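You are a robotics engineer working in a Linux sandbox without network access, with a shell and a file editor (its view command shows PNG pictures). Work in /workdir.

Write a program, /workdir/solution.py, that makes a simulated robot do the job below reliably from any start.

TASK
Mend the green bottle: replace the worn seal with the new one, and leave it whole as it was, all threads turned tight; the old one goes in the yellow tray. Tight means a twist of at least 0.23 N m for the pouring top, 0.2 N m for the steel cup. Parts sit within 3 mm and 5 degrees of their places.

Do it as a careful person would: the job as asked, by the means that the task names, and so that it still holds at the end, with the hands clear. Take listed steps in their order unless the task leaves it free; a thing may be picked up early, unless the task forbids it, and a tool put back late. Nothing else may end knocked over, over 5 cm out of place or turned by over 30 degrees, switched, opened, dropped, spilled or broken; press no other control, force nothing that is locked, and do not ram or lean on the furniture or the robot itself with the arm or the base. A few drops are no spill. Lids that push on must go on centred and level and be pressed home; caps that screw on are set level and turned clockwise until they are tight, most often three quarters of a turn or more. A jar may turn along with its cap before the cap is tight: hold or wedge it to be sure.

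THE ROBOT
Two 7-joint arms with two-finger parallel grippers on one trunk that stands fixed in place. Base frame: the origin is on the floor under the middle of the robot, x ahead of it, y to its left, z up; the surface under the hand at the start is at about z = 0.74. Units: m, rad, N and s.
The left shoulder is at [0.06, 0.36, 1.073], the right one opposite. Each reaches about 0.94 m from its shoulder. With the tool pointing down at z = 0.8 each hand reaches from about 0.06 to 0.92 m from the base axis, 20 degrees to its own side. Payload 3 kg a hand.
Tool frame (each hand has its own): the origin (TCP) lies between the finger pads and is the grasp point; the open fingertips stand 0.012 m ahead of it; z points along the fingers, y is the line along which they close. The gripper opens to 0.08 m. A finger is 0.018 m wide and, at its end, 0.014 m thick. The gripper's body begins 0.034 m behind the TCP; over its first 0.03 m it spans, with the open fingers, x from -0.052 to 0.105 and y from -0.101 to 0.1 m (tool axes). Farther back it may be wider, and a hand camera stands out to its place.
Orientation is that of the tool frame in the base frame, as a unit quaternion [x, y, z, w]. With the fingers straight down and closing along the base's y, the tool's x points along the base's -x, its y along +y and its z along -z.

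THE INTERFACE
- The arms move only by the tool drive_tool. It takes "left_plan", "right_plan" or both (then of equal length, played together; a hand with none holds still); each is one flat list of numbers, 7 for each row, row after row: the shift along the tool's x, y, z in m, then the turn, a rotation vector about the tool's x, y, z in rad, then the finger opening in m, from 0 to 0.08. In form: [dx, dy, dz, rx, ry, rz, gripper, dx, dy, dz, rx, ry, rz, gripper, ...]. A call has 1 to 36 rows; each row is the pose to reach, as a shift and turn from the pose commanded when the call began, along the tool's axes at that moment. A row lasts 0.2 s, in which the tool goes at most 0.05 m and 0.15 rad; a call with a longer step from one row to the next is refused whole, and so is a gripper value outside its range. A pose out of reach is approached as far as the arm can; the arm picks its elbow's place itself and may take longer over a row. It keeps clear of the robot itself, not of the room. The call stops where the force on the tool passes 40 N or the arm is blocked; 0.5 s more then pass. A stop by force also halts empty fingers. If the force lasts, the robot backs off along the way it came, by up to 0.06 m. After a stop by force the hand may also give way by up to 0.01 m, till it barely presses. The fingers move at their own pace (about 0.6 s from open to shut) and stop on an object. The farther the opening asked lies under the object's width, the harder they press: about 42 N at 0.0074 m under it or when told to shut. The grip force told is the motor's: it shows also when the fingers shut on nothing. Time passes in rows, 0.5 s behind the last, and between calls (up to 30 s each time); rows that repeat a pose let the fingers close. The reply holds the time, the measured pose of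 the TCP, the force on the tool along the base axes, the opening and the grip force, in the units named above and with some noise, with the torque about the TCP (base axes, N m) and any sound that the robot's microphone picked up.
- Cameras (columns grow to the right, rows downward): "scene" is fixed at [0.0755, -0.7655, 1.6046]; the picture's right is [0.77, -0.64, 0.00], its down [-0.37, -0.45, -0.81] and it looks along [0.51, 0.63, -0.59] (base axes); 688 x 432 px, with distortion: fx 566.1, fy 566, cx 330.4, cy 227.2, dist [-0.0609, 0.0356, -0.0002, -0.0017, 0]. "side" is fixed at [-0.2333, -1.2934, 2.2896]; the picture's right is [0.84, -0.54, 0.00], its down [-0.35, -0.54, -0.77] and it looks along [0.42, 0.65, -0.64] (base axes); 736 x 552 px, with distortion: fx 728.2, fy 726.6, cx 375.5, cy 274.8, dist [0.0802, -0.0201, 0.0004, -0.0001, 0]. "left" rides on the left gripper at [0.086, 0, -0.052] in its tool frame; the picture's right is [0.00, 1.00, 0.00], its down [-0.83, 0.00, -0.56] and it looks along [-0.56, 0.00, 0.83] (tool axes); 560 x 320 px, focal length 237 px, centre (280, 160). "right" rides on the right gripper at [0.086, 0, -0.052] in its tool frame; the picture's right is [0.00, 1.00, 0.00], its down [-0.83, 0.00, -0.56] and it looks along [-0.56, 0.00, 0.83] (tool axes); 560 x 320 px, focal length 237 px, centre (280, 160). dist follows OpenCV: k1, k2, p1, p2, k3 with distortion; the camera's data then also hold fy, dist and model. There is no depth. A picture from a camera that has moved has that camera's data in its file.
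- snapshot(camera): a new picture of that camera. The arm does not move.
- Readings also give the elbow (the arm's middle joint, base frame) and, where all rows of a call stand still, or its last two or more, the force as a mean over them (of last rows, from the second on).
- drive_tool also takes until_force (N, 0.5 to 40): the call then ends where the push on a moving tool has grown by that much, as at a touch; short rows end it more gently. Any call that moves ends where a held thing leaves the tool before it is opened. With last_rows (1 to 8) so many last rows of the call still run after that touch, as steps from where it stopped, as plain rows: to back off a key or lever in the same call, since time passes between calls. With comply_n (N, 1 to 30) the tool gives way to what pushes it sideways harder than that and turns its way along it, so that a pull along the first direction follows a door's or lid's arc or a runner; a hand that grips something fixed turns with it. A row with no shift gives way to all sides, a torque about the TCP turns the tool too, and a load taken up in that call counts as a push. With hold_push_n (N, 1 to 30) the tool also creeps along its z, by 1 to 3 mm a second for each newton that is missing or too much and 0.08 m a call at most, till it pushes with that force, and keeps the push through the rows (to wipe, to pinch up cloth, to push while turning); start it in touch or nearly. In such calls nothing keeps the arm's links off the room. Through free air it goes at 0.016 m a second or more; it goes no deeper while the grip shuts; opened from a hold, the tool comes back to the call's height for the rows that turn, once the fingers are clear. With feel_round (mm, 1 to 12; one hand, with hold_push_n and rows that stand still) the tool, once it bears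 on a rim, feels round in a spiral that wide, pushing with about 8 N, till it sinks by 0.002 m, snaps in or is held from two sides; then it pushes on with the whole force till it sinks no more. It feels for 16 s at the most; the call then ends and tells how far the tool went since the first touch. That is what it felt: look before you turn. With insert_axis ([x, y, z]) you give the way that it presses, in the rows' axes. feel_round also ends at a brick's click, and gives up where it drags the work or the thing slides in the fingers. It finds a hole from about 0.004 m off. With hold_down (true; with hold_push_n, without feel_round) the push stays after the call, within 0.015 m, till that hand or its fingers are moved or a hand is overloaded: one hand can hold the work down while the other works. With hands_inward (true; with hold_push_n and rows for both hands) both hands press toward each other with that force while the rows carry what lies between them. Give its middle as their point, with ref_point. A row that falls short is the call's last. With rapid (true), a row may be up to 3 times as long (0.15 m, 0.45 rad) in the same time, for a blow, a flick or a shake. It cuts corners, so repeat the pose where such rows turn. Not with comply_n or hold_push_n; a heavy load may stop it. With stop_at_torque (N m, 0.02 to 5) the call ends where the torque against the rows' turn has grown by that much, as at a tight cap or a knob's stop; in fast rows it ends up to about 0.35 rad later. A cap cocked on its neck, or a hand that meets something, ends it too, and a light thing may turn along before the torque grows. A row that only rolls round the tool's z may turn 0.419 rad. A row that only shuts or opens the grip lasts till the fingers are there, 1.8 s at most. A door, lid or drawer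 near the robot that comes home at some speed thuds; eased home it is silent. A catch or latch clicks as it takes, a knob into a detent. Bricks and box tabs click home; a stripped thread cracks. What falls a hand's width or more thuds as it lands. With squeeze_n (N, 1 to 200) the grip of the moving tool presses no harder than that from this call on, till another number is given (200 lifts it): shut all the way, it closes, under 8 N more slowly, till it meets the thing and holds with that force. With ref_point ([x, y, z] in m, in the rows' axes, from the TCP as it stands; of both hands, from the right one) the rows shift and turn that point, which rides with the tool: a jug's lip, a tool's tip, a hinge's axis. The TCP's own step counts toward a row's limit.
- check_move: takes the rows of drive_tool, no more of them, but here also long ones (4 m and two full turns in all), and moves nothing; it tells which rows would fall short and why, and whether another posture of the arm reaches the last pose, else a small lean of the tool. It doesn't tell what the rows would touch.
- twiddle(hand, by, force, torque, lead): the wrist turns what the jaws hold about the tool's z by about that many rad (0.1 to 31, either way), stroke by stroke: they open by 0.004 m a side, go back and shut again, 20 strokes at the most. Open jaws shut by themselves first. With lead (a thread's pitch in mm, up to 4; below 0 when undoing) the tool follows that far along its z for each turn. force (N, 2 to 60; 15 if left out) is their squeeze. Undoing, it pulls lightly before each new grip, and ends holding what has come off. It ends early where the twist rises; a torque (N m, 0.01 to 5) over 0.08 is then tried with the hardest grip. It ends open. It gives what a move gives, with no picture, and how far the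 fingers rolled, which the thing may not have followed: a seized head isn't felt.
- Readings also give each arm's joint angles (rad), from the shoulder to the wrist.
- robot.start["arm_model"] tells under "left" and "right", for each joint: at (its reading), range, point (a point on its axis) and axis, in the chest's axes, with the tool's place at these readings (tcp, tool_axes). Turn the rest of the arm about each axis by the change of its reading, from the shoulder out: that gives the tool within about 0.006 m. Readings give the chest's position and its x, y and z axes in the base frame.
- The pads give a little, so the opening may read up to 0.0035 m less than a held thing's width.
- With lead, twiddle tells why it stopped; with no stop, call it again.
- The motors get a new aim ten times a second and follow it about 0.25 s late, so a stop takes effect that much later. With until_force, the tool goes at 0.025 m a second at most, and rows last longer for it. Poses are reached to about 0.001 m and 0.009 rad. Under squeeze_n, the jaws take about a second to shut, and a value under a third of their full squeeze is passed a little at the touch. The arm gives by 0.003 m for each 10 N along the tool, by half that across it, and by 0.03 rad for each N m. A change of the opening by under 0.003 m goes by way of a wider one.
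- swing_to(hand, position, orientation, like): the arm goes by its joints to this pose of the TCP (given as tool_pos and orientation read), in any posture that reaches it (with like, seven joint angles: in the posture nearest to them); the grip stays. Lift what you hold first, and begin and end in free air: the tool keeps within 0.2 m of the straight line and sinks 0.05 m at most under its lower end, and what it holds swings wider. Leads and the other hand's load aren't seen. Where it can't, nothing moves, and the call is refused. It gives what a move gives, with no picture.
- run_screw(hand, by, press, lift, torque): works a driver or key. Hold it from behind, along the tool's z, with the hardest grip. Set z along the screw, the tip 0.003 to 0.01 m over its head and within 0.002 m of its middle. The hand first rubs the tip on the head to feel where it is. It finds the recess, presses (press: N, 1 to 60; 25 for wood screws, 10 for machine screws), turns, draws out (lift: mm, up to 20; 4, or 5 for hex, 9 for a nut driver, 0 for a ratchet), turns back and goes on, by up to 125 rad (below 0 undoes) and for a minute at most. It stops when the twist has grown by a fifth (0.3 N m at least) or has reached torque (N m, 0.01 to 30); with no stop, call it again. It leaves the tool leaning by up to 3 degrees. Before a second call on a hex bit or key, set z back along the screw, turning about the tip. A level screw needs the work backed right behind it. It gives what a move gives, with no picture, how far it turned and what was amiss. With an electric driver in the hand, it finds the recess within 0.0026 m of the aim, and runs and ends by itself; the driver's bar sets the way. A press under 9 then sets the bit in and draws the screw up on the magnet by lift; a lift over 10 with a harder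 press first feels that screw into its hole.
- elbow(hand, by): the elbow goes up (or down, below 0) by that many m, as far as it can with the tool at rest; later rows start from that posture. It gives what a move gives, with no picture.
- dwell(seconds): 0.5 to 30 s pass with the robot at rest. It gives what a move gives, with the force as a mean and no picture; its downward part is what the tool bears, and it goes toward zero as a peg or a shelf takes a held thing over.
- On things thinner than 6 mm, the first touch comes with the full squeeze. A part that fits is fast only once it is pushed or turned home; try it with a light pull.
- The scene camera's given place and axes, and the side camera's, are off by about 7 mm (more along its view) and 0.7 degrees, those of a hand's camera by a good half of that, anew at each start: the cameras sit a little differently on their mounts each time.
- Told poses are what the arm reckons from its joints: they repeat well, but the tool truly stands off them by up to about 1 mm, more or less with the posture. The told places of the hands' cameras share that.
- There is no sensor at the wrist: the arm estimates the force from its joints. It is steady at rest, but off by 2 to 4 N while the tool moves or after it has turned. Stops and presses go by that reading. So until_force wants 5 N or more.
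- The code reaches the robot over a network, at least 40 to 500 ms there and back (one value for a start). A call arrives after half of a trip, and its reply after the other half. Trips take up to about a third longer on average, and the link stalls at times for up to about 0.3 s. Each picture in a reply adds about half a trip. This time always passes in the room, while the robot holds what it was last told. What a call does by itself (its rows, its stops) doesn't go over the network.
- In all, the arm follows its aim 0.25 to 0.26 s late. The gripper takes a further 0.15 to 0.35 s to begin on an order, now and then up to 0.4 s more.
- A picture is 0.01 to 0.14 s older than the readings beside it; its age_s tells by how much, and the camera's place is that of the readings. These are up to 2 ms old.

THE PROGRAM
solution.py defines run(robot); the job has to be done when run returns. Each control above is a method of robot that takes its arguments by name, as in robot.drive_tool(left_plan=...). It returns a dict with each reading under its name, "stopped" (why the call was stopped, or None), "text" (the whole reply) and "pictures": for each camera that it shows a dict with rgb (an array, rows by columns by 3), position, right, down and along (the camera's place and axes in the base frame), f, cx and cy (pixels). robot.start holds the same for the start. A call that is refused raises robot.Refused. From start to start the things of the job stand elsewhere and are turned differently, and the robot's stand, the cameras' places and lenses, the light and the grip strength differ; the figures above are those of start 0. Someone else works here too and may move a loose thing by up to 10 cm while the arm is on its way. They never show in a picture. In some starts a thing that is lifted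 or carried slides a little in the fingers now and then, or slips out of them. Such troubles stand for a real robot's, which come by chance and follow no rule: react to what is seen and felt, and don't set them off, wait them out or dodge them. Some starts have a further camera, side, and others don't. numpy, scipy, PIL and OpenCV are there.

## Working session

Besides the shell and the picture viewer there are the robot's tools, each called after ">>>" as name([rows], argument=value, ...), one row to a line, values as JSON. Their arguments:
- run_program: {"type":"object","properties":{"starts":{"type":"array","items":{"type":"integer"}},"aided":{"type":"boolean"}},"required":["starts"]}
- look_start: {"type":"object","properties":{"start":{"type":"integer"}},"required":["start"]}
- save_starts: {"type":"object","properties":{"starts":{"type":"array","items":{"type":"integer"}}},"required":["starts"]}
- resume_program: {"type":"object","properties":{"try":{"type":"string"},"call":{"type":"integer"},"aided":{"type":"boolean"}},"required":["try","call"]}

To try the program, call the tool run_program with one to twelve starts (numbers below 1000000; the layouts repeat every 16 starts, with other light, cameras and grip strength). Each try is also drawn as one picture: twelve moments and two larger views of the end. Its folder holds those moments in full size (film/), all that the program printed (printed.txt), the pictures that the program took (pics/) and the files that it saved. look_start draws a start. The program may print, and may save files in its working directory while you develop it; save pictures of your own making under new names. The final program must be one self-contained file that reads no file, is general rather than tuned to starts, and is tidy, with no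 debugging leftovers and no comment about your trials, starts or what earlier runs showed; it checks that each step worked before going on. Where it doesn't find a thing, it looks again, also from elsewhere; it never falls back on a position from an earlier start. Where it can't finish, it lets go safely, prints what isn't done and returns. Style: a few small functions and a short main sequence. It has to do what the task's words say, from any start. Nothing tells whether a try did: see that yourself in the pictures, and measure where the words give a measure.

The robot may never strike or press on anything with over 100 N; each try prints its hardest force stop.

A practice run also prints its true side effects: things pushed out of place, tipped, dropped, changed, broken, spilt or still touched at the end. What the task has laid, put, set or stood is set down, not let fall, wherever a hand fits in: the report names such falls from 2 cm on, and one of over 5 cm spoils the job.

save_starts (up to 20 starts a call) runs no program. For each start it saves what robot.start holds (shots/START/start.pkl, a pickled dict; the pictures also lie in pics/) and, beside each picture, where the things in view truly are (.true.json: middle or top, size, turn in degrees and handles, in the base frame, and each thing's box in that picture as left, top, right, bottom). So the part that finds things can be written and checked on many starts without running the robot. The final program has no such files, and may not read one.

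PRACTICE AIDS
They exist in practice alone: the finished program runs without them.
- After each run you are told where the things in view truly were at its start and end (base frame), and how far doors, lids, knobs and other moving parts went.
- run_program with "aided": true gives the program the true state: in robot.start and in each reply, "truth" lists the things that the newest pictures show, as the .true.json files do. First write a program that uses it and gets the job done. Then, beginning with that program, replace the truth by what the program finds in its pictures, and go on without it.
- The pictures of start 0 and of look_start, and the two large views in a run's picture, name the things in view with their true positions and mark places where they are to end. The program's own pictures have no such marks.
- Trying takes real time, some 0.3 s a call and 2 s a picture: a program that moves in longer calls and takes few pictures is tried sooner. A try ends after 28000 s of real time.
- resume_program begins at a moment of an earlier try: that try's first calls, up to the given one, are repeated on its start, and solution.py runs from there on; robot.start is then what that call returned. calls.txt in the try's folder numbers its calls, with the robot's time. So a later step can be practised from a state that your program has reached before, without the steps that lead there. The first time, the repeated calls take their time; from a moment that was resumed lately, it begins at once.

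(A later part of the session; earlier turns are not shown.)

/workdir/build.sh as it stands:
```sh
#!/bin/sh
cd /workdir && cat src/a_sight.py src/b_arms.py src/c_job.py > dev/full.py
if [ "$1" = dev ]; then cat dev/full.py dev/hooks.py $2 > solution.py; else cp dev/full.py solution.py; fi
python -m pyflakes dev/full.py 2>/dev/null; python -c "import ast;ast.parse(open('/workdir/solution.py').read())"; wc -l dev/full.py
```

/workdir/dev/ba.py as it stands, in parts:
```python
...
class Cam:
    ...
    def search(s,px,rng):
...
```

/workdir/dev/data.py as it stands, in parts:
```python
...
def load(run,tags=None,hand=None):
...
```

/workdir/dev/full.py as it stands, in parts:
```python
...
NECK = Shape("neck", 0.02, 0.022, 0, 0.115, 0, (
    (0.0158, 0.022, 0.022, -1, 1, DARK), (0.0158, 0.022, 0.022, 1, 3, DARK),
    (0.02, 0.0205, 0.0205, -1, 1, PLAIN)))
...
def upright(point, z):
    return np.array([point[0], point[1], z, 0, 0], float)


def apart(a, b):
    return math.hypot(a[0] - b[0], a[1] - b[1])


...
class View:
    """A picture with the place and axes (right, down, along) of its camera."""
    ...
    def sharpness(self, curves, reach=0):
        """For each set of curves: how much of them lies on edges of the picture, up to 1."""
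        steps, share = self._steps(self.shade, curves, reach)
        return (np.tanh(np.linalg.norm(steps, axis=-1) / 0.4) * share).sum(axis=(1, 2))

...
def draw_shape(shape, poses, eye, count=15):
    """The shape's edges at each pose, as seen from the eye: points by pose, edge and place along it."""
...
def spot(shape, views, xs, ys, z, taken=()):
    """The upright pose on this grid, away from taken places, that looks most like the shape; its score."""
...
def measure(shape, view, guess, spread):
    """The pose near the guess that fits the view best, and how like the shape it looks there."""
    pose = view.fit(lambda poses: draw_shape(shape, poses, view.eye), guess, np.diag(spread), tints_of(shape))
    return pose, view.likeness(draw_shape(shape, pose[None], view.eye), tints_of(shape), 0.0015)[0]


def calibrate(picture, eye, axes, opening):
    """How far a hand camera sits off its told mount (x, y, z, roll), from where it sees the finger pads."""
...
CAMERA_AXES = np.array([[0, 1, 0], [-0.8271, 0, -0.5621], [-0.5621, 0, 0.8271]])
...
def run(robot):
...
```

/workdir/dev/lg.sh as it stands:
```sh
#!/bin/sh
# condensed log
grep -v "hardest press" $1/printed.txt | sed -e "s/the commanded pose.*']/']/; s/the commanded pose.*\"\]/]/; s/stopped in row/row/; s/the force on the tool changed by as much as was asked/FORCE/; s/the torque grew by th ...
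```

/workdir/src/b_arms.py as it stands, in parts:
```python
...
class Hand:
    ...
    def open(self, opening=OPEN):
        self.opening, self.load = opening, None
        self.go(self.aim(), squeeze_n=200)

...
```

```bash
cd /workdir && cat runs/014_*/printed.txt runs/015_*/printed.txt runs/016_*/printed.txt | grep ">>" | sed -e 's/.*>> //; s/\] F .*//; s/[0-9.-]\+/N/g' | sort | uniq -c | sort -rn | cut -c1-220; dev/lg.sh runs/016_start40 | sed -n 14,20p; cat > /tmp/b.py <<'E'
import sys; sys.path.insert(0,'/workdir/dev')
from data import *
m=load('/workdir/runs/016_start40',['look_round'])
for a in m: print(a['hand'],a['t'],a['p'])
E
python /tmp/b.py
```

```text
    280 left ['hardest press of base, trunk or arm so far: N N'
     50 left ['stopped in row N (left hand): FORCE'
     30 right ['hardest press of base, trunk or arm so far: N N'
     26 left ["stopped in row N (left hand): the force on the tool changed by as much as was asked; the commanded pose now lies on the row's line, as far along as the tool got"
     21 left ['the left forearm leant on something, up to N N', 'hardest press of base, trunk or arm so far: N N'
     21 left ['stopped in row N (left hand): the torque grew by the amount asked; the commanded pose is now the measured one'
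      9 right ['stopped in row N (right hand): FORCE'
      7 left ['stopped in row N (left hand): the torque grew by the amount asked'
      4 left ['hardest press of base, trunk or arm so far: N N', "stopped in row N (left hand): the force on the tool changed by as much as was asked; the commanded pose now lies on the row's line, as far along as the to
      3 right ["stopped in row N (right hand): the force on the tool changed by as much as was asked; the commanded pose now lies on the row's line, as far along as the tool got"
      2 left ['the left tool went since the first touch: [N, N, N]'
      2 left ['stopped in row N (left hand): the held thing left the tool'
      1 right ['heard: thud', 'stopped in row N (right hand): the held thing left the tool'
      1 left ['the left tool went since the first touch: [N, N, N]', 'stopped in row N (left hand): it sank and bears again, or is held from two sides'
      1 left ['the left tool went since the first touch: [N, N, N]', 'hardest press of base, trunk or arm so far: N N', 'stopped in row N (left hand): it sank and bears again, or is held from two sides; the commanded pos
      1 left ['heard: thud', 'stopped in row N (left hand): the held thing left the tool; the commanded pose is now the measured one'
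      1 left ['hardest press of base, trunk or arm so far: N N', 'stopped in row N (left hand): the torque grew by the amount asked; the commanded pose is now the measured one'
 70.8 grip right new seal True w 0.0510 f 27.5
 72.2 ++ in hand new seal [-0.5 -0.3 14.2] tilt 0 at [ 0.7885 -0.1978 0.8002]
 72.2 best_grip right new seal [0.44 0.23] cost 0.30 lean,yaw [-0.0, 167.0]
 77.6 ++ in hand new seal [ 0.4 0.6 20.8] tilt 0 at [0.4588 0.2107 0.9628]
 79.3 ++ in hand new seal [-0.3 -4.5 71.8] tilt 0 at [0.4395 0.2307 0.8118]
 79.3 >> right ['heard: thud', 'row 5 (right hand): the held thing left the tool'] F [ 0. -2.6 -0.9] p [0.4395 0.2307 0.8118]
Trying again: the right hand was stopped: row 5 (right hand): the held thing left the tool; the commanded pose is now the measured one.
left 7.4 [0.3799 0.2006 1.0796]
left 10.4 [0.4998 0.1999 1.0803]
left 13.4 [0.6602 0.1989 1.08  ]
right 22.9 [ 0.3803 -0.2004  1.0805]
right 25.6 [ 0.5001 -0.2002  1.0796]
right 28.8 [ 0.6596 -0.2     1.0799]
left 88.0 [0.3894 0.3615 1.0794]
left 90.2 [0.3894 0.3615 1.0794]
left 92.3 [0.3894 0.3615 1.0794]
```

```bash
cd /workdir && ./build.sh dev >/dev/null && cat > dev/t_sight.py <<'E'
import sys,glob; sys.path.insert(0,'/workdir/dev')
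from data import *
import full as S
from multiprocessing import Pool
def cams(run):
    out={}
    for h in('left','right'):
        m=load(run,['look_round'],h)[:3]
        e=np.median([S.calibrate(a['pic'],S.CAMERA_EYE,S.CAMERA_AXES,S.OPEN) for a in m],axis=0)
        out[h]=(S.CAMERA_EYE+e[:3],Rot.from_rotvec(e[3]*S.CAMERA_AXES[2]).apply(S.CAMERA_AXES))
    return out
def view(a,c):
    e,ax=c[a['hand']]; return S.View(a['pic'],a['p']+a['R'].apply(e),a['R'].apply(ax))
def job(run):
    c=cams(run); out=[]
    for a in load(run,['sight_bottle']):
        v=view(a,c); b=np.array(a['truth']['vacuum bottle']['centre'])
        on=[n for n in('steel cup','pouring top','new seal','worn seal') if n in a['truth'] and a['truth'][n]['centre'] and S.apart(a['truth'][n]['centre'],b)<0.015]
        row=[]
        for sh in(S.CUP,S.TOP,S.NEW_SEAL,S.WORN_SEAL):
            g=S.upright(a['p'],S.TABLE+sh.seat)
            p,l=S.measure(sh,v,g,(0.003,0.003,0.002,0,0))
            s=v.sharpness(S.draw_shape(sh,p[None],v.eye))[0]
            row.append("%s l%.2f s%.2f dz%5.1f d%4.1f"%(sh.name[:3],l,s,(p[2]-g[2])*1e3,S.apart(p,g)*1e3))
        out.append("%s z%.3f %-12s %s"%(run[-3:],a['p'][2],on[0] if on else '-'," | ".join(row)))
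    return out
if __name__=='__main__':
    with Pool(6) as P: r=sum(P.map(job,sorted(glob.glob('/workdir/runs/016_*'))),[])
    for l in sorted(r,key=lambda l:l[4:23]): print(l)
E
nproc; OMP_NUM_THREADS=1 python dev/t_sight.py > /tmp/sight.txt; awk '{k=$2 $3 $4; c[k]++; if (c[k]<=13) print}' /tmp/sight.txt | cut -c1-150
```

```text
2
t39 z0.918 new seal     ste l0.11 s0.39 dz-12.3 d10.1 | pou l0.24 s0.29 dz  2.2 d 4.7 | new l0.10 s0.42 dz  9.4 d 6.6 | wor l0.43 s0.52 dz -9.0 d18.5
t42 z0.918 new seal     ste l0.07 s0.41 dz -3.3 d15.2 | pou l0.21 s0.40 dz-12.1 d11.3 | new l0.16 s0.50 dz  9.2 d 5.5 | wor l0.43 s0.56 dz -4.0 d13.2
t46 z0.919 new seal     ste l0.27 s0.32 dz  1.4 d19.7 | pou l0.25 s0.41 dz-29.2 d22.7 | new l0.17 s0.40 dz  1.6 d 6.4 | wor l-0.32 s0.60 dz-23.5 d31.8
t34 z0.920 new seal     ste l0.36 s0.37 dz -2.0 d22.3 | pou l0.30 s0.36 dz-15.0 d13.9 | new l0.00 s0.61 dz  1.8 d 1.6 | wor l0.46 s0.56 dz-11.8 d17.9
t38 z0.920 new seal     ste l0.03 s0.42 dz-21.9 d10.8 | pou l0.26 s0.42 dz-26.7 d20.8 | new l0.10 s0.39 dz  9.7 d 8.0 | wor l0.29 s0.53 dz -9.3 d16.2
t33 z0.921 -            ste l0.13 s0.35 dz -4.8 d 1.9 | pou l0.10 s0.27 dz  0.0 d 5.6 | new l0.19 s0.40 dz  7.5 d 7.2 | wor l0.25 s0.37 dz -1.5 d 5.2
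t41 z0.921 -            ste l0.07 s0.34 dz -1.7 d 9.6 | pou l0.05 s0.42 dz-26.5 d16.1 | new l0.22 s0.39 dz  9.4 d 9.3 | wor l0.33 s0.36 dz -5.8 d 7.4
t43 z0.921 -            ste l0.08 s0.35 dz -4.2 d 1.2 | pou l-0.00 s0.38 dz-11.8 d 7.9 | new l0.23 s0.37 dz  7.8 d 8.1 | wor l0.25 s0.34 dz -5.5 d 9.2
t46 z0.921 -            ste l0.08 s0.29 dz  1.1 d17.8 | pou l0.06 s0.37 dz -5.8 d 7.5 | new l0.24 s0.38 dz  8.3 d 8.8 | wor l0.31 s0.32 dz -5.1 d 6.5
t34 z0.921 new seal     ste l0.34 s0.36 dz -1.4 d21.7 | pou l0.30 s0.34 dz-12.2 d12.2 | new l0.00 s0.61 dz  1.0 d 1.4 | wor l0.47 s0.55 dz-12.7 d18.4
t41 z0.921 new seal     ste l0.02 s0.41 dz-32.1 d 9.6 | pou l0.29 s0.35 dz-13.5 d12.0 | new l0.02 s0.61 dz  1.3 d 1.9 | wor l0.34 s0.51 dz -8.2 d14.9
t43 z0.921 new seal     ste l0.05 s0.42 dz-19.6 d 9.9 | pou l0.22 s0.35 dz-15.9 d14.0 | new l0.16 s0.40 dz  7.7 d 8.0 | wor l0.25 s0.54 dz-11.4 d17.4
t34 z0.921 worn seal    ste l0.19 s0.45 dz -5.9 d 8.0 | pou l0.29 s0.41 dz -6.8 d 2.1 | new l0.08 s0.48 dz 10.6 d 9.3 | wor l0.38 s0.56 dz-10.5 d17.0
t35 z0.921 worn seal    ste l0.20 s0.43 dz -5.5 d11.5 | pou l0.22 s0.49 dz-14.1 d 0.8 | new l0.06 s0.48 dz  9.0 d10.1 | wor l-0.47 s0.65 dz-19.3 d27.3
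t38 z0.921 worn seal    ste l0.16 s0.42 dz-15.8 d 9.4 | pou l0.18 s0.47 dz -8.5 d 5.5 | new l-0.02 s0.47 dz  9.4 d10.3 | wor l0.06 s0.57 dz-11.1 d18.0
t41 z0.921 worn seal    ste l0.23 s0.43 dz -6.8 d 7.7 | pou l0.26 s0.48 dz -8.8 d 4.0 | new l0.23 s0.47 dz  4.0 d12.7 | wor l-0.20 s0.55 dz -9.6 d20.3
t45 z0.921 worn seal    ste l0.18 s0.31 dz -0.3 d 8.8 | pou l0.19 s0.41 dz -6.5 d 1.3 | new l0.14 s0.39 dz  9.2 d 8.1 | wor l0.28 s0.52 dz -7.7 d14.4
t35 z0.922 -            ste l0.26 s0.35 dz -2.8 d22.3 | pou l0.09 s0.38 dz-11.8 d 6.1 | new l0.20 s0.42 dz 17.1 d12.8 | wor l0.26 s0.36 dz -1.6 d 5.7
t38 z0.922 -            ste l0.28 s0.28 dz  0.2 d21.9 | pou l0.04 s0.39 dz -9.9 d 7.8 | new l0.21 s0.37 dz  9.0 d 8.7 | wor l0.30 s0.32 dz -5.0 d 7.3
t39 z0.922 -            ste l0.13 s0.35 dz -1.9 d 8.9 | pou l0.11 s0.34 dz -2.2 d 7.6 | new l0.17 s0.38 dz 11.4 d10.0 | wor l0.26 s0.34 dz -1.4 d 7.1
t40 z0.922 -            ste l0.16 s0.30 dz  0.9 d20.5 | pou l0.10 s0.35 dz -2.3 d 7.1 | new l0.23 s0.37 dz  8.4 d 7.9 | wor l0.29 s0.36 dz -1.9 d 7.3
t44 z0.922 -            ste l0.16 s0.38 dz -7.3 d 2.3 | pou l0.13 s0.32 dz  0.7 d 7.8 | new l0.19 s0.39 dz 10.9 d 9.6 | wor l0.29 s0.36 dz -4.8 d 8.0
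t45 z0.922 -            ste l0.26 s0.33 dz -0.5 d18.6 | pou l0.06 s0.38 dz -6.1 d 7.7 | new l0.20 s0.36 dz 12.4 d 9.1 | wor l0.17 s0.34 dz  5.9 d 6.6
t33 z0.922 new seal     ste l0.36 s0.35 dz  3.3 d18.5 | pou l0.26 s0.36 dz-14.3 d12.9 | new l0.18 s0.41 dz  7.5 d 6.5 | wor l0.41 s0.55 dz-11.7 d17.3
t33 z0.922 new seal     ste l0.39 s0.33 dz  3.4 d18.2 | pou l0.27 s0.35 dz-13.3 d12.0 | new l0.16 s0.41 dz  9.0 d 8.1 | wor l0.42 s0.55 dz-11.7 d16.9
t35 z0.922 new seal     ste l0.03 s0.40 dz -9.1 d19.7 | pou l0.27 s0.34 dz-11.2 d12.0 | new l0.03 s0.58 dz  2.5 d 1.6 | wor l0.39 s0.56 dz -8.9 d16.7
t35 z0.922 new seal     ste l0.08 s0.27 dz -3.3 d17.1 | pou l0.24 s0.36 dz-15.6 d13.4 | new l0.05 s0.56 dz  2.1 d 2.9 | wor l0.35 s0.53 dz -6.9 d14.0
t38 z0.922 new seal     ste l0.25 s0.30 dz  0.7 d22.2 | pou l0.29 s0.35 dz-12.0 d10.9 | new l0.14 s0.39 dz  8.4 d 9.1 | wor l0.30 s0.53 dz-10.0 d15.7
t40 z0.922 new seal     ste l0.11 s0.32 dz -6.0 d10.3 | pou l0.15 s0.27 dz  0.6 d 5.5 | new l0.20 s0.37 dz  8.3 d 8.7 | wor l0.35 s0.50 dz-11.3 d18.1
t40 z0.922 new seal     ste l0.09 s0.30 dz  0.1 d19.1 | pou l0.19 s0.27 dz  5.0 d 2.0 | new l0.16 s0.39 dz  7.4 d 9.5 | wor l0.32 s0.48 dz -7.3 d14.1
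t41 z0.922 new seal     ste l0.03 s0.40 dz  7.3 d19.8 | pou l0.30 s0.37 dz-14.3 d12.5 | new l0.02 s0.62 dz  1.2 d 1.9 | wor l0.34 s0.53 dz-10.1 d16.2
t42 z0.922 new seal     ste l0.27 s0.34 dz  0.5 d17.9 | pou l0.30 s0.34 dz -7.8 d 8.5 | new l0.10 s0.52 dz  7.4 d 6.0 | wor l0.46 s0.59 dz -6.2 d12.7
t43 z0.922 new seal     ste l0.05 s0.39 dz-17.8 d10.5 | pou l0.24 s0.31 dz -9.4 d10.5 | new l0.10 s0.42 dz 14.0 d 8.7 | wor l0.24 s0.52 dz-12.4 d19.4
t44 z0.922 new seal     ste l-0.01 s0.45 dz-20.7 d10.0 | pou l0.29 s0.33 dz-13.6 d12.5 | new l0.11 s0.40 dz  1.0 d 6.5 | wor l0.37 s0.51 dz -9.5 d15.4
t44 z0.922 new seal     ste l0.02 s0.39 dz-15.8 d 9.0 | pou l0.30 s0.33 dz-12.9 d11.7 | new l0.08 s0.40 dz 10.2 d11.7 | wor l0.43 s0.53 dz-13.9 d18.2
t45 z0.922 new seal     ste l0.04 s0.44 dz-20.3 d 9.9 | pou l0.27 s0.38 dz-22.2 d16.8 | new l0.17 s0.40 dz  9.2 d 9.0 | wor l0.41 s0.56 dz-10.7 d16.3
t33 z0.922 worn seal    ste l0.17 s0.38 dz -0.4 d 8.1 | pou l-0.01 s0.49 dz -4.4 d18.8 | new l0.10 s0.45 dz  7.2 d 7.1 | wor l0.31 s0.58 dz-10.0 d16.1
t39 z0.922 worn seal    ste l0.18 s0.43 dz -1.8 d 7.9 | pou l0.28 s0.46 dz -9.0 d 1.4 | new l0.19 s0.52 dz  3.7 d11.6 | wor l0.27 s0.57 dz  1.7 d 0.3
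t40 z0.922 worn seal    ste l0.17 s0.42 dz -4.7 d 9.3 | pou l0.14 s0.48 dz-12.5 d 2.4 | new l0.18 s0.45 dz  8.6 d 7.4 | wor l0.38 s0.50 dz -6.0 d14.2
t42 z0.922 worn seal    ste l0.20 s0.53 dz -7.7 d 6.9 | pou l0.11 s0.40 dz-10.4 d12.6 | new l0.17 s0.55 dz  8.9 d 3.9 | wor l0.50 s0.57 dz -3.0 d14.8
t43 z0.922 worn seal    ste l0.18 s0.44 dz -7.4 d 8.3 | pou l0.35 s0.33 dz -7.7 d 8.9 | new l0.05 s0.42 dz  5.3 d 6.5 | wor l-0.12 s0.59 dz-13.0 d21.0
t44 z0.922 worn seal    ste l0.14 s0.45 dz-16.1 d 9.5 | pou l0.28 s0.44 dz -7.6 d 0.4 | new l0.05 s0.48 dz  9.6 d 6.3 | wor l0.20 s0.50 dz  2.1 d 5.2
t46 z0.922 worn seal    ste l0.07 s0.47 dz-20.2 d10.2 | pou l0.16 s0.44 dz -2.6 d 8.4 | new l0.16 s0.39 dz  3.2 d 5.6 | wor l0.37 s0.45 dz -1.9 d 3.3
t34 z0.923 -            ste l0.09 s0.36 dz -8.7 d 3.8 | pou l0.06 s0.37 dz -8.4 d 7.6 | new l0.22 s0.40 dz  8.4 d 7.9 | wor l0.35 s0.36 dz -7.5 d 9.8
t42 z0.923 -            ste l0.09 s0.36 dz -2.6 d 8.0 | pou l0.18 s0.34 dz  1.5 d 6.4 | new l0.19 s0.42 dz  1.5 d 4.9 | wor l0.27 s0.42 dz -4.0 d 9.1
t39 z0.923 new seal     ste l0.12 s0.29 dz -1.0 d14.7 | pou l0.21 s0.27 dz  6.4 d 1.0 | new l0.04 s0.57 dz  1.5 d 1.3 | wor l0.43 s0.49 dz -7.1 d14.0
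t38 z0.939 pouring top  ste l0.12 s0.47 dz -1.2 d11.5 | pou l0.93 s0.81 dz -0.2 d 2.4 | new l0.21 s0.46 dz -6.0 d 3.6 | wor l0.36 s0.42 dz 11.7 d 2.5
t41 z0.939 pouring top  ste l0.17 s0.43 dz -4.4 d 0.5 | pou l0.89 s0.81 dz  0.1 d 1.0 | new l0.23 s0.40 dz  8.2 d12.9 | wor l0.27 s0.43 dz -5.8 d 0.8
t33 z0.940 pouring top  ste l0.21 s0.45 dz -5.7 d 1.9 | pou l0.85 s0.76 dz  0.3 d 1.4 | new l0.17 s0.37 dz  9.0 d13.8 | wor l0.26 s0.38 dz -7.9 d 2.4
t33 z0.940 pouring top  ste l0.18 s0.42 dz  3.2 d 9.9 | pou l0.98 s0.84 dz -0.3 d 1.2 | new l0.21 s0.48 dz-10.9 d 2.1 | wor l0.34 s0.44 dz 10.1 d 2.0
t33 z0.940 pouring top  ste l0.21 s0.44 dz -7.3 d 0.9 | pou l0.97 s0.86 dz -0.0 d 1.0 | new l0.19 s0.49 dz-12.2 d 0.9 | wor l0.34 s0.44 dz 10.1 d 1.7
t35 z0.940 pouring top  ste l0.18 s0.47 dz -9.0 d 2.0 | pou l0.84 s0.78 dz -0.3 d 0.9 | new l0.27 s0.41 dz  6.5 d12.4 | wor l0.24 s0.44 dz -5.8 d 1.1
t35 z0.940 pouring top  ste l0.19 s0.46 dz -9.2 d 1.4 | pou l0.96 s0.85 dz -0.2 d 0.3 | new l0.13 s0.47 dz  0.5 d 5.5 | wor l0.37 s0.43 dz 11.0 d 1.0
t38 z0.940 pouring top  ste l0.13 s0.46 dz -0.7 d 7.7 | pou l0.79 s0.72 dz -0.1 d 3.5 | new l0.15 s0.41 dz 10.0 d11.4 | wor l0.30 s0.43 dz -8.2 d 2.9
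t39 z0.940 pouring top  ste l0.15 s0.48 dz -2.4 d 7.2 | pou l0.82 s0.79 dz  0.4 d 1.2 | new l0.22 s0.45 dz  4.2 d10.9 | wor l0.12 s0.45 dz -5.1 d 1.3
t39 z0.940 pouring top  ste l0.16 s0.47 dz -3.4 d 8.0 | pou l0.97 s0.86 dz  0.5 d 0.7 | new l0.16 s0.46 dz  2.0 d 6.3 | wor l0.31 s0.40 dz 12.3 d 0.7
t40 z0.940 pouring top  ste l0.23 s0.46 dz-15.8 d 5.2 | pou l0.96 s0.79 dz  0.7 d 4.0 | new l0.26 s0.48 dz-13.2 d 2.3 | wor l0.32 s0.40 dz  9.4 d 2.4
t40 z0.940 pouring top  ste l0.18 s0.46 dz -3.5 d 7.4 | pou l0.95 s0.80 dz  0.7 d 0.6 | new l0.24 s0.47 dz -0.9 d 3.9 | wor l0.31 s0.41 dz 11.3 d 1.6
t41 z0.940 pouring top  ste l0.16 s0.43 dz -3.9 d 2.2 | pou l0.98 s0.87 dz  0.1 d 0.1 | new l0.20 s0.47 dz -4.1 d 2.6 | wor l0.39 s0.44 dz 12.5 d 0.5
t41 z0.940 pouring top  ste l0.16 s0.43 dz -4.2 d 2.5 | pou l0.98 s0.87 dz  0.3 d 0.4 | new l0.13 s0.50 dz  2.2 d 6.7 | wor l0.38 s0.43 dz 12.3 d 0.3
t42 z0.940 pouring top  ste l0.26 s0.66 dz-24.4 d 4.9 | pou l0.84 s0.70 dz  4.5 d 7.2 | new l0.10 s0.42 dz 11.3 d15.3 | wor l0.23 s0.37 dz  8.4 d 4.6
t34 z0.941 pouring top  ste l0.21 s0.47 dz -7.7 d 1.4 | pou l0.86 s0.76 dz -0.7 d 1.4 | new l0.23 s0.48 dz  9.0 d13.1 | wor l0.29 s0.37 dz  2.1 d 0.9
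t34 z0.941 pouring top  ste l0.21 s0.45 dz -7.3 d 1.0 | pou l0.98 s0.84 dz -0.9 d 0.7 | new l0.20 s0.49 dz-10.0 d 1.8 | wor l0.39 s0.44 dz  9.7 d 0.3
t34 z0.941 pouring top  ste l0.18 s0.46 dz -0.3 d 8.4 | pou l0.98 s0.84 dz -0.9 d 0.6 | new l0.21 s0.49 dz -8.3 d 2.5 | wor l0.38 s0.44 dz  9.1 d 1.0
t35 z0.941 pouring top  ste l0.18 s0.46 dz -9.9 d 1.0 | pou l0.98 s0.85 dz -0.5 d 0.9 | new l0.17 s0.48 dz -7.1 d 2.8 | wor l0.39 s0.44 dz 11.0 d 0.2
t38 z0.941 pouring top  ste l0.14 s0.47 dz -0.4 d10.2 | pou l0.91 s0.81 dz -0.1 d 0.3 | new l0.21 s0.48 dz -6.9 d 2.2 | wor l0.35 s0.42 dz 11.3 d 0.3
t39 z0.941 pouring top  ste l0.14 s0.47 dz -3.5 d 7.3 | pou l0.97 s0.87 dz  0.4 d 0.2 | new l0.16 s0.46 dz  1.7 d 5.5 | wor l0.32 s0.40 dz 12.4 d 0.2
t39 z0.941 pouring top  ste l0.17 s0.46 dz -2.2 d 7.4 | pou l0.97 s0.86 dz  0.6 d 0.5 | new l0.16 s0.47 dz  0.3 d 5.0 | wor l0.34 s0.42 dz 12.2 d 0.2
t39 z0.941 pouring top  ste l0.15 s0.48 dz -3.9 d 6.1 | pou l0.97 s0.86 dz  0.4 d 1.6 | new l0.16 s0.46 dz  1.8 d 3.8 | wor l0.34 s0.41 dz 12.4 d 2.1
t40 z0.941 pouring top  ste l0.18 s0.48 dz -1.8 d 7.9 | pou l0.85 s0.75 dz  0.4 d 0.9 | new l0.17 s0.45 dz  8.5 d12.8 | wor l0.32 s0.43 dz -8.7 d 0.8
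t43 z0.941 pouring top  ste l0.20 s0.66 dz-32.3 d13.7 | pou l0.91 s0.80 dz -0.8 d 1.3 | new l0.21 s0.49 dz-10.8 d 1.2 | wor l0.38 s0.41 dz 10.6 d 0.6
t45 z0.941 pouring top  ste l0.19 s0.45 dz  2.5 d 8.5 | pou l0.82 s0.77 dz  0.4 d 0.7 | new l0.18 s0.46 dz  7.6 d12.3 | wor l0.24 s0.44 dz -8.6 d 0.7
t46 z0.941 pouring top  ste l0.20 s0.43 dz -9.8 d 0.8 | pou l0.98 s0.82 dz  0.1 d 1.0 | new l0.21 s0.48 dz-10.8 d 0.8 | wor l0.30 s0.41 dz  9.0 d 0.6
t43 z0.942 pouring top  ste l0.12 s0.48 dz  4.3 d 9.6 | pou l0.80 s0.74 dz -0.8 d 0.8 | new l0.19 s0.44 dz 10.1 d14.9 | wor l0.29 s0.42 dz -9.6 d 1.2
t33 z0.949 steel cup    ste l0.38 s0.64 dz  0.0 d 1.3 | pou l-0.05 s0.33 dz -2.8 d15.2 | new l0.11 s0.30 dz-10.7 d14.3 | wor l-0.06 s0.22 dz -3.4 d25.
t34 z0.949 steel cup    ste l0.36 s0.62 dz -0.7 d 2.4 | pou l0.11 s0.25 dz 13.1 d 2.5 | new l0.12 s0.32 dz-13.3 d13.4 | wor l0.10 s0.27 dz  5.9 d16.5
t43 z0.949 steel cup    ste l0.39 s0.63 dz  0.7 d 2.5 | pou l0.06 s0.27 dz 18.7 d 7.2 | new l0.13 s0.32 dz-27.6 d11.5 | wor l0.15 s0.26 dz  4.3 d15.6
t45 z0.949 steel cup    ste l0.33 s0.66 dz  1.0 d 1.2 | pou l0.05 s0.30 dz 14.2 d22.4 | new l0.19 s0.26 dz 20.8 d21.3 | wor l-0.03 s0.27 dz-10.7 d13.0
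t38 z0.950 steel cup    ste l0.34 s0.68 dz  1.4 d 2.0 | pou l0.05 s0.29 dz 15.4 d 6.6 | new l0.06 s0.30 dz-11.2 d16.7 | wor l0.15 s0.23 dz-17.5 d26.9
t40 z0.950 steel cup    ste l0.36 s0.59 dz  1.2 d 2.3 | pou l0.16 s0.33 dz  7.2 d18.7 | new l0.27 s0.29 dz 32.7 d26.0 | wor l0.11 s0.27 dz  9.7 d18.1
t44 z0.950 steel cup    ste l0.35 s0.69 dz  0.8 d 0.7 | pou l0.07 s0.27 dz 16.9 d 5.0 | new l0.10 s0.32 dz-37.5 d19.6 | wor l-0.07 s0.25 dz-15.9 d15.0
t46 z0.950 steel cup    ste l0.36 s0.63 dz  2.1 d 3.3 | pou l0.03 s0.29 dz 19.4 d 9.2 | new l0.11 s0.18 dz-20.5 d 9.0 | wor l0.05 s0.21 dz-10.7 d23.3
t33 z0.951 steel cup    ste l0.36 s0.64 dz  1.3 d 0.5 | pou l0.08 s0.27 dz-14.2 d 7.5 | new l0.11 s0.31 dz-27.0 d14.1 | wor l0.10 s0.29 dz-15.2 d13.8
t35 z0.951 steel cup    ste l0.37 s0.68 dz  0.3 d 3.8 | pou l0.09 s0.29 dz 12.6 d 6.0 | new l0.07 s0.30 dz-36.2 d28.2 | wor l0.18 s0.22 dz  9.7 d 9.5
t35 z0.951 steel cup    ste l0.36 s0.63 dz  0.2 d 0.7 | pou l0.09 s0.26 dz 14.0 d 4.9 | new l0.08 s0.24 dz -8.3 d15.2 | wor l0.12 s0.26 dz-10.4 d12.6
t38 z0.951 steel cup    ste l0.35 s0.67 dz  0.7 d 2.0 | pou l0.10 s0.28 dz 10.8 d 4.3 | new l0.04 s0.32 dz -9.9 d18.9 | wor l0.10 s0.34 dz-17.9 d20.1
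t39 z0.951 steel cup    ste l0.23 s0.69 dz  0.9 d 1.1 | pou l0.06 s0.36 dz 12.6 d22.7 | new l0.15 s0.28 dz  5.2 d15.6 | wor l0.06 s0.28 dz -9.8 d13.1
t39 z0.951 steel cup    ste l0.22 s0.68 dz  0.9 d 0.9 | pou l0.13 s0.32 dz  3.8 d19.8 | new l0.15 s0.27 dz-23.9 d15.7 | wor l-0.07 s0.30 dz-36.1 d20.1
t39 z0.951 steel cup    ste l0.22 s0.69 dz  0.7 d 1.2 | pou l0.06 s0.35 dz 11.8 d23.9 | new l0.12 s0.26 dz  4.8 d18.1 | wor l-0.03 s0.23 dz-11.6 d15.9
t39 z0.951 steel cup    ste l0.24 s0.67 dz  0.9 d 0.4 | pou l0.13 s0.33 dz  5.3 d19.8 | new l0.13 s0.22 dz  4.4 d16.5 | wor l0.01 s0.24 dz -8.2 d14.5
t41 z0.951 steel cup    ste l0.38 s0.68 dz  0.3 d 1.5 | pou l0.13 s0.25 dz  3.7 d 8.8 | new l0.11 s0.31 dz -5.5 d15.5 | wor l-0.01 s0.25 dz-14.7 d10.0
t42 z0.951 steel cup    ste l0.38 s0.72 dz  0.3 d 2.1 | pou l-0.10 s0.30 dz-10.1 d10.5 | new l0.25 s0.24 dz 31.1 d23.4 | wor l-0.02 s0.25 dz-30.4 d18.
t42 z0.951 steel cup    ste l0.34 s0.65 dz  2.5 d 1.5 | pou l0.08 s0.37 dz 13.7 d24.2 | new l0.12 s0.27 dz-13.0 d 7.9 | wor l0.19 s0.23 dz  6.7 d11.0
t44 z0.951 steel cup    ste l0.35 s0.68 dz  0.9 d 0.2 | pou l0.07 s0.27 dz 15.5 d 5.1 | new l0.17 s0.29 dz 12.9 d19.5 | wor l0.19 s0.22 dz  8.8 d10.8
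t45 z0.951 steel cup    ste l0.32 s0.65 dz  1.2 d 1.1 | pou l0.05 s0.31 dz 14.1 d24.2 | new l0.11 s0.27 dz-14.9 d13.7 | wor l-0.01 s0.19 dz -1.8 d28.8
t34 z0.952 steel cup    ste l0.37 s0.66 dz  0.0 d 0.9 | pou l0.12 s0.26 dz 10.2 d 2.8 | new l0.11 s0.26 dz-10.8 d15.8 | wor l0.11 s0.22 dz -7.9 d13.6
t40 z0.952 steel cup    ste l0.33 s0.61 dz  1.1 d 0.6 | pou l0.05 s0.34 dz 14.4 d23.7 | new l0.17 s0.26 dz  1.8 d15.6 | wor l-0.03 s0.28 dz -6.8 d14.2
t41 z0.952 steel cup    ste l0.37 s0.70 dz  0.8 d 0.7 | pou l0.07 s0.31 dz 17.5 d 6.3 | new l0.15 s0.23 dz -2.2 d14.9 | wor l-0.20 s0.21 dz  6.5 d18.1
t43 z0.952 steel cup    ste l0.37 s0.54 dz  0.8 d 4.8 | pou l0.12 s0.23 dz  0.9 d 6.9 | new l0.05 s0.23 dz-25.9 d15.3 | wor l0.16 s0.21 dz  8.7 d 7.0
t46 z0.952 steel cup    ste l0.35 s0.65 dz  1.1 d 0.5 | pou l0.11 s0.26 dz 12.1 d 3.9 | new l0.10 s0.21 dz -2.9 d15.7 | wor l0.05 s0.28 dz-16.1 d18.8
```

```bash
cd /workdir && cat > dev/t_recheck.py <<'E'
import sys,glob; sys.path.insert(0,'/workdir/dev')
from t_sight import *
SH={'steel cup':S.CUP,'pouring top':S.TOP,'new seal':S.NEW_SEAL,'worn seal':S.WORN_SEAL,'vacuum bottle':S.BOTTLE}
HALF={"new seal": 0.005, "worn seal": 0.005, "pouring top": 0.015, "steel cup": 0.0255, "vacuum bottle": 0.0685}
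def job(run):
    c=cams(run); out=[]
    for a in load(run,['recheck'])[::2]+load(run,['sight_bottle']):
        v=view(a,c)
        T={n:np.array(t['centre']) for n,t in a['truth'].items() if n in SH and t['centre']}
        if a['tag'].startswith('sight'):
            g=S.upright(a['p'],S.TABLE+S.NECK.seat); p,l=S.measure(S.NECK,v,g,(0.003,0.003,0,0,0)); s=v.sharpness(S.draw_shape(S.NECK,p[None],v.eye))[0]
            out.append(('neck',a['p'][2]<0.93,l,s,run[-2:],S.apart(p,g))); continue
        n='vacuum bottle' if 'hold_bottle' in a['tag'] else min(T,key=lambda n:S.apart(T[n],a['p']))
        sh=SH[n]; z=T[n][2]-HALF[n]; span=np.arange(-0.12,0.12,0.003)
        for true in(True,False):
            g,_=S.spot(sh,[v],T[n][0]+span,T[n][1]+span,z,[t for k,t in T.items() if (k!=n and S.apart(t,T[n])>0.02) or not true])
            p,l=S.measure(sh,v,g,(0.004,0.004,0,0,0) if sh is S.BOTTLE else (0.004,0.004,0.003,0.08,0.08))
            s=v.sharpness(S.draw_shape(sh,p[None],v.eye))[0]
            out.append((n,true,l,s,run[-2:],S.apart(p,T[n])))
    return out
if __name__=='__main__':
    with Pool(2) as P: r=sum(P.map(job,sorted(glob.glob('/workdir/runs/016_*'))),[])
    for n in list(SH)+['neck']:
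        for true in(True,False):
            x=np.array([(l,s,(l+s)/2,d) for k,t,l,s,_,d in r if k==n and t==true])
            print(n,true,len(x),'l',np.percentile(x[:,0],[0,10,50,90,100]).round(2),'s',np.percentile(x[:,1],[0,10,50,90,100]).round(2),'mean',np.percentile(x[:,2],[0,10,50,90,100]).round(2),'d',np.percentile(x[:,3],[0,100]))
E
time OMP_NUM_THREADS=1 python dev/t_recheck.py
```

```text
steel cup True 17 l [0.83 0.87 0.97 0.99 0.99] s [0.53 0.54 0.59 0.69 0.7 ] mean [0.71 0.73 0.77 0.82 0.84] d [0.     0.0016]
steel cup False 17 l [0.09 0.14 0.18 0.28 0.29] s [0.2  0.21 0.26 0.32 0.41] mean [0.15 0.19 0.22 0.28 0.35] d [0.0696 0.2104]
pouring top True 23 l [0.86 0.89 0.94 0.97 1.  ] s [0.78 0.78 0.8  0.83 0.84] mean [0.82 0.83 0.88 0.89 0.91] d [0.0001 0.0012]
pouring top False 23 l [0.07 0.17 0.32 0.37 0.38] s [0.18 0.3  0.35 0.47 0.49] mean [0.13 0.26 0.34 0.4  0.43] d [0.0227 0.1589]
new seal True 37 l [0.6  0.68 0.84 0.95 0.98] s [0.78 0.82 0.85 0.93 0.97] mean [0.74 0.8  0.84 0.9  0.94] d [0.0002 0.0019]
new seal False 37 l [0.01 0.03 0.13 0.21 0.49] s [0.14 0.23 0.34 0.49 0.58] mean [0.09 0.17 0.22 0.34 0.49] d [0.0266 0.1737]
worn seal True 1 l [0.85 0.85 0.85 0.85 0.85] s [0.79 0.79 0.79 0.79 0.79] mean [0.82 0.82 0.82 0.82 0.82] d [0.0006 0.0006]
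worn seal False 1 l [0.37 0.37 0.37 0.37 0.37] s [0.3 0.3 0.3 0.3 0.3] mean [0.33 0.33 0.33 0.33 0.33] d [0.0418 0.0418]
vacuum bottle True 12 l [0.54 0.63 0.65 0.71 0.71] s [0.41 0.42 0.46 0.49 0.53] mean [0.51 0.53 0.55 0.6  0.62] d [0.0012 0.0053]
vacuum bottle False 12 l [0.15 0.16 0.2  0.26 0.64] s [0.22 0.24 0.32 0.36 0.45] mean [0.2  0.2  0.26 0.3  0.55] d [0.0032 0.0753]
neck True 48 l [1. 1. 1. 1. 1.] s [0.78 0.82 0.86 0.99 0.99] mean [0.89 0.91 0.93 0.99 1.  ] d [0.0001 0.0041]
neck False 65 l [-0.03  0.07  0.26  0.36  0.44] s [0.19 0.27 0.36 0.51 0.57] mean [0.11 0.17 0.32 0.42 0.49] d [0.0024 0.0332]
real	1m2.470s
user	1m57.:00s
sys	0m4.447s
```

```bash
cd /workdir && for d in runs/016_*; do echo "== $d"; dev/lg.sh $d | grep "grip right bottle\|choose_az" | tail -2 | cut -c1-80;  dev/lg.sh $d | sed -n '/STEP stand_clear/,$p' | cut -c1-150; done; python - <<'E'
import re,glob,numpy as np
for d in sorted(glob.glob('/workdir/runs/016_*')):
    prev=None; o=[]
    for l in open(d+'/printed.txt'):
        m=re.search(r'measure (neck|steel cup|pouring top|bottle) \[\s*(\S+)\s+(\S+)\s+([\d.]+)',l)
        if m and (float(m[4])>0.8 or m[1]=='bottle'):
            p=np.array([float(m[2]),float(m[3])])
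            if prev is not None and m[1]!='bottle': o.append('%s%.1f'%(m[1][0],np.linalg.norm(p-prev)*1e3))
            prev=p
        m=re.search(r'slide_bottle \[\s*(\S+)\s+([-\d.]+)',l)
        if m: prev=np.array([float(m[1]),float(m[2])]); o.append('|')
    print(d[-2:],' '.join(o))
E
```

```text
== runs/016_start33
 76.6 choose_azimuth 60 (bearing 22)
 97.0 grip right bottle True w 0.0592 f 27.9
 520.2 STEP stand_clear [] cpu 21
 525.4 slide_bottle [ 0.5622 -0.1538]
== runs/016_start34
 73.6 choose_azimuth 73 (bearing 35)
 95.7 grip right bottle True w 0.0597 f 30.2
 585.0 STEP stand_clear [] cpu 20
 589.4 slide_bottle [0.7158 0.1024]
== runs/016_start35
 69.1 choose_azimuth 59 (bearing 21)
 88.0 grip right bottle True w 0.0594 f 32.3
 489.7 STEP stand_clear [] cpu 22
 496.0 ** moved new seal [0.667, -0.103, 0.86] -> [0.676, -0.124, 0.86] tilt 0
 496.0 ** moved steel cup [0.667, -0.104, 0.881] -> [0.676, -0.124, 0.881] tilt 0
 496.0 slide_bottle [ 0.6749 -0.1244]
== runs/016_start38
 78.3 choose_azimuth 62 (bearing 24)
 102.1 grip right bottle True w 0.0587 f 33.2
 582.9 STEP stand_clear [] cpu 21
 591.1 ** moved new seal [0.717, -0.029, 0.86] -> [0.757, -0.048, 0.86] tilt 0
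 591.1 ** moved steel cup [0.717, -0.028, 0.881] -> [0.756, -0.047, 0.881] tilt 0
 591.1 slide_bottle [ 0.7562 -0.047 ]
== runs/016_start39
 77.6 choose_azimuth 69 (bearing 31)
 99.7 grip right bottle True w 0.0592 f 24.3
 767.8 STEP stand_clear [] cpu 28
 772.8 slide_bottle [0.741 0.0534]
== runs/016_start40
 136.0 choose_azimuth 69 (bearing 31)
 154.1 grip right bottle True w 0.0591 f 27.0
 543.2 STEP stand_clear [] cpu 24
 549.2 ** moved new seal [0.762, 0.063, 0.86] -> [0.771, 0.064, 0.86] tilt 1
 549.2 ** moved steel cup [0.763, 0.064, 0.881] -> [0.771, 0.065, 0.881] tilt 1
 549.2 slide_bottle [0.7719 0.0656]
 550.4 ** moved vacuum bottle [0.771, 0.064, 0.809] -> [0.765, 0.066, 0.808] tilt 0
 550.4 ** moved new seal [0.771, 0.064, 0.86] -> [0.764, 0.065, 0.86] tilt 0
 550.4 ** moved steel cup [0.771, 0.065, 0.881] -> [0.765, 0.066, 0.881] tilt 0
== runs/016_start41
 71.8 choose_azimuth 68 (bearing 30)
 93.2 grip right bottle True w 0.0594 f 33.2
 478.4 STEP stand_clear [] cpu 20
 483.1 slide_bottle [ 0.6112 -0.0363]
== runs/016_start42
 70.7 choose_azimuth 77 (bearing 39)
 87.2 grip right bottle True w 0.0594 f 40.6
 554.2 STEP stand_clear [] cpu 23
 559.1 slide_bottle [0.5924 0.0679]
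 560.4 ** moved vacuum bottle [0.591, 0.063, 0.81] -> [0.6, 0.06, 0.81] tilt 3
 560.4 ** moved new seal [0.592, 0.066, 0.861] -> [0.602, 0.063, 0.861] tilt 3
 560.4 ** moved steel cup [0.592, 0.067, 0.882] -> [0.602, 0.063, 0.882] tilt 3
 561.9 ** moved vacuum bottle [0.6, 0.06, 0.81] -> [0.597, 0.052, 0.808] tilt 0
 561.9 ** moved new seal [0.602, 0.063, 0.861] -> [0.597, 0.052, 0.86] tilt 0
 561.9 ** moved steel cup [0.602, 0.063, 0.882] -> [0.597, 0.052, 0.881] tilt 0
== runs/016_start43
 89.8 choose_azimuth 64 (bearing 26)
 113.3 grip right bottle True w 0.0597 f 23.1
 590.5 STEP stand_clear [] cpu 22
 597.5 ** moved steel cup [0.644, -0.065, 0.881] -> [0.644, -0.07, 0.881] tilt 0
 597.5 ++ in hand bottle [-59.1 -0.1 11.5] tilt 0 at [ 0.6414 -0.0759 0.8004]
 597.5 slide_bottle [ 0.6435 -0.0689]
== runs/016_start44
 71.5 choose_azimuth 71 (bearing 33)
 91.8 grip right bottle True w 0.0588 f 35.2
 484.9 STEP stand_clear [] cpu 21
 489.4 slide_bottle [0.7335 0.0936]
== runs/016_start45
 90.1 choose_azimuth 68 (bearing 30)
 115.3 grip right bottle True w 0.0592 f 27.3
 637.9 STEP stand_clear [] cpu 21
 643.6 slide_bottle [0.7072 0.0114]
== runs/016_start46
 74.5 choose_azimuth 61 (bearing 23)
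 96.5 grip right bottle True w 0.0588 f 28.1
 521.1 STEP stand_clear [] cpu 20
 528.5 ** moved new seal [0.709, -0.044, 0.86] -> [0.749, -0.074, 0.86] tilt 0
 528.5 ** moved steel cup [0.709, -0.043, 0.881] -> [0.749, -0.074, 0.881] tilt 0
 528.5 slide_bottle [ 0.7504 -0.0726]
33 | s1.3 p1.0 n0.4 n0.4 n0.6 n0.2 p0.5 p0.4 s0.8 |
34 | s3.0 p0.4 n0.6 n0.2 n0.5 n0.3 p0.4 p0.3 s0.5 |
35 | s0.3 p0.6 n1.3 n0.4 n1.2 n0.4 p0.6 p0.4 s0.4 |
38 | s2.2 p3.0 n0.6 n0.8 n0.4 n0.4 p1.6 p0.2 s2.3 |
39 | s0.9 p0.7 n0.6 n0.1 n0.7 n1.1 p0.7 p0.2 s0.4 s0.2 p0.7 p0.4 s0.3 |
40 | s1.9 p0.6 n0.7 n1.1 n0.5 n0.2 p3.6 p0.3 s0.3 |
41 | s0.3 p0.2 n0.1 n0.9 n0.2 n0.1 p0.4 p0.1 s0.3 |
42 | s1.4 p6.5 n4.3 n0.4 n1.0 n0.3 p0.2 p0.3 p0.1 s1.3 |
43 | s1.7 p1.1 n0.9 n0.6 n1.3 n0.1 p1.2 p0.1 s4.1 |
44 | s1.0 p0.3 n1.0 n0.5 n0.4 n0.3 p1.0 p0.0 s0.4 |
45 | s0.7 p0.5 n0.2 n1.6 n0.9 n0.1 p0.9 p0.3 s0.9 |
46 | s1.8 p0.9 n0.7 n0.6 n0.7 n0.0 p0.4 p0.1 s0.6 |
```

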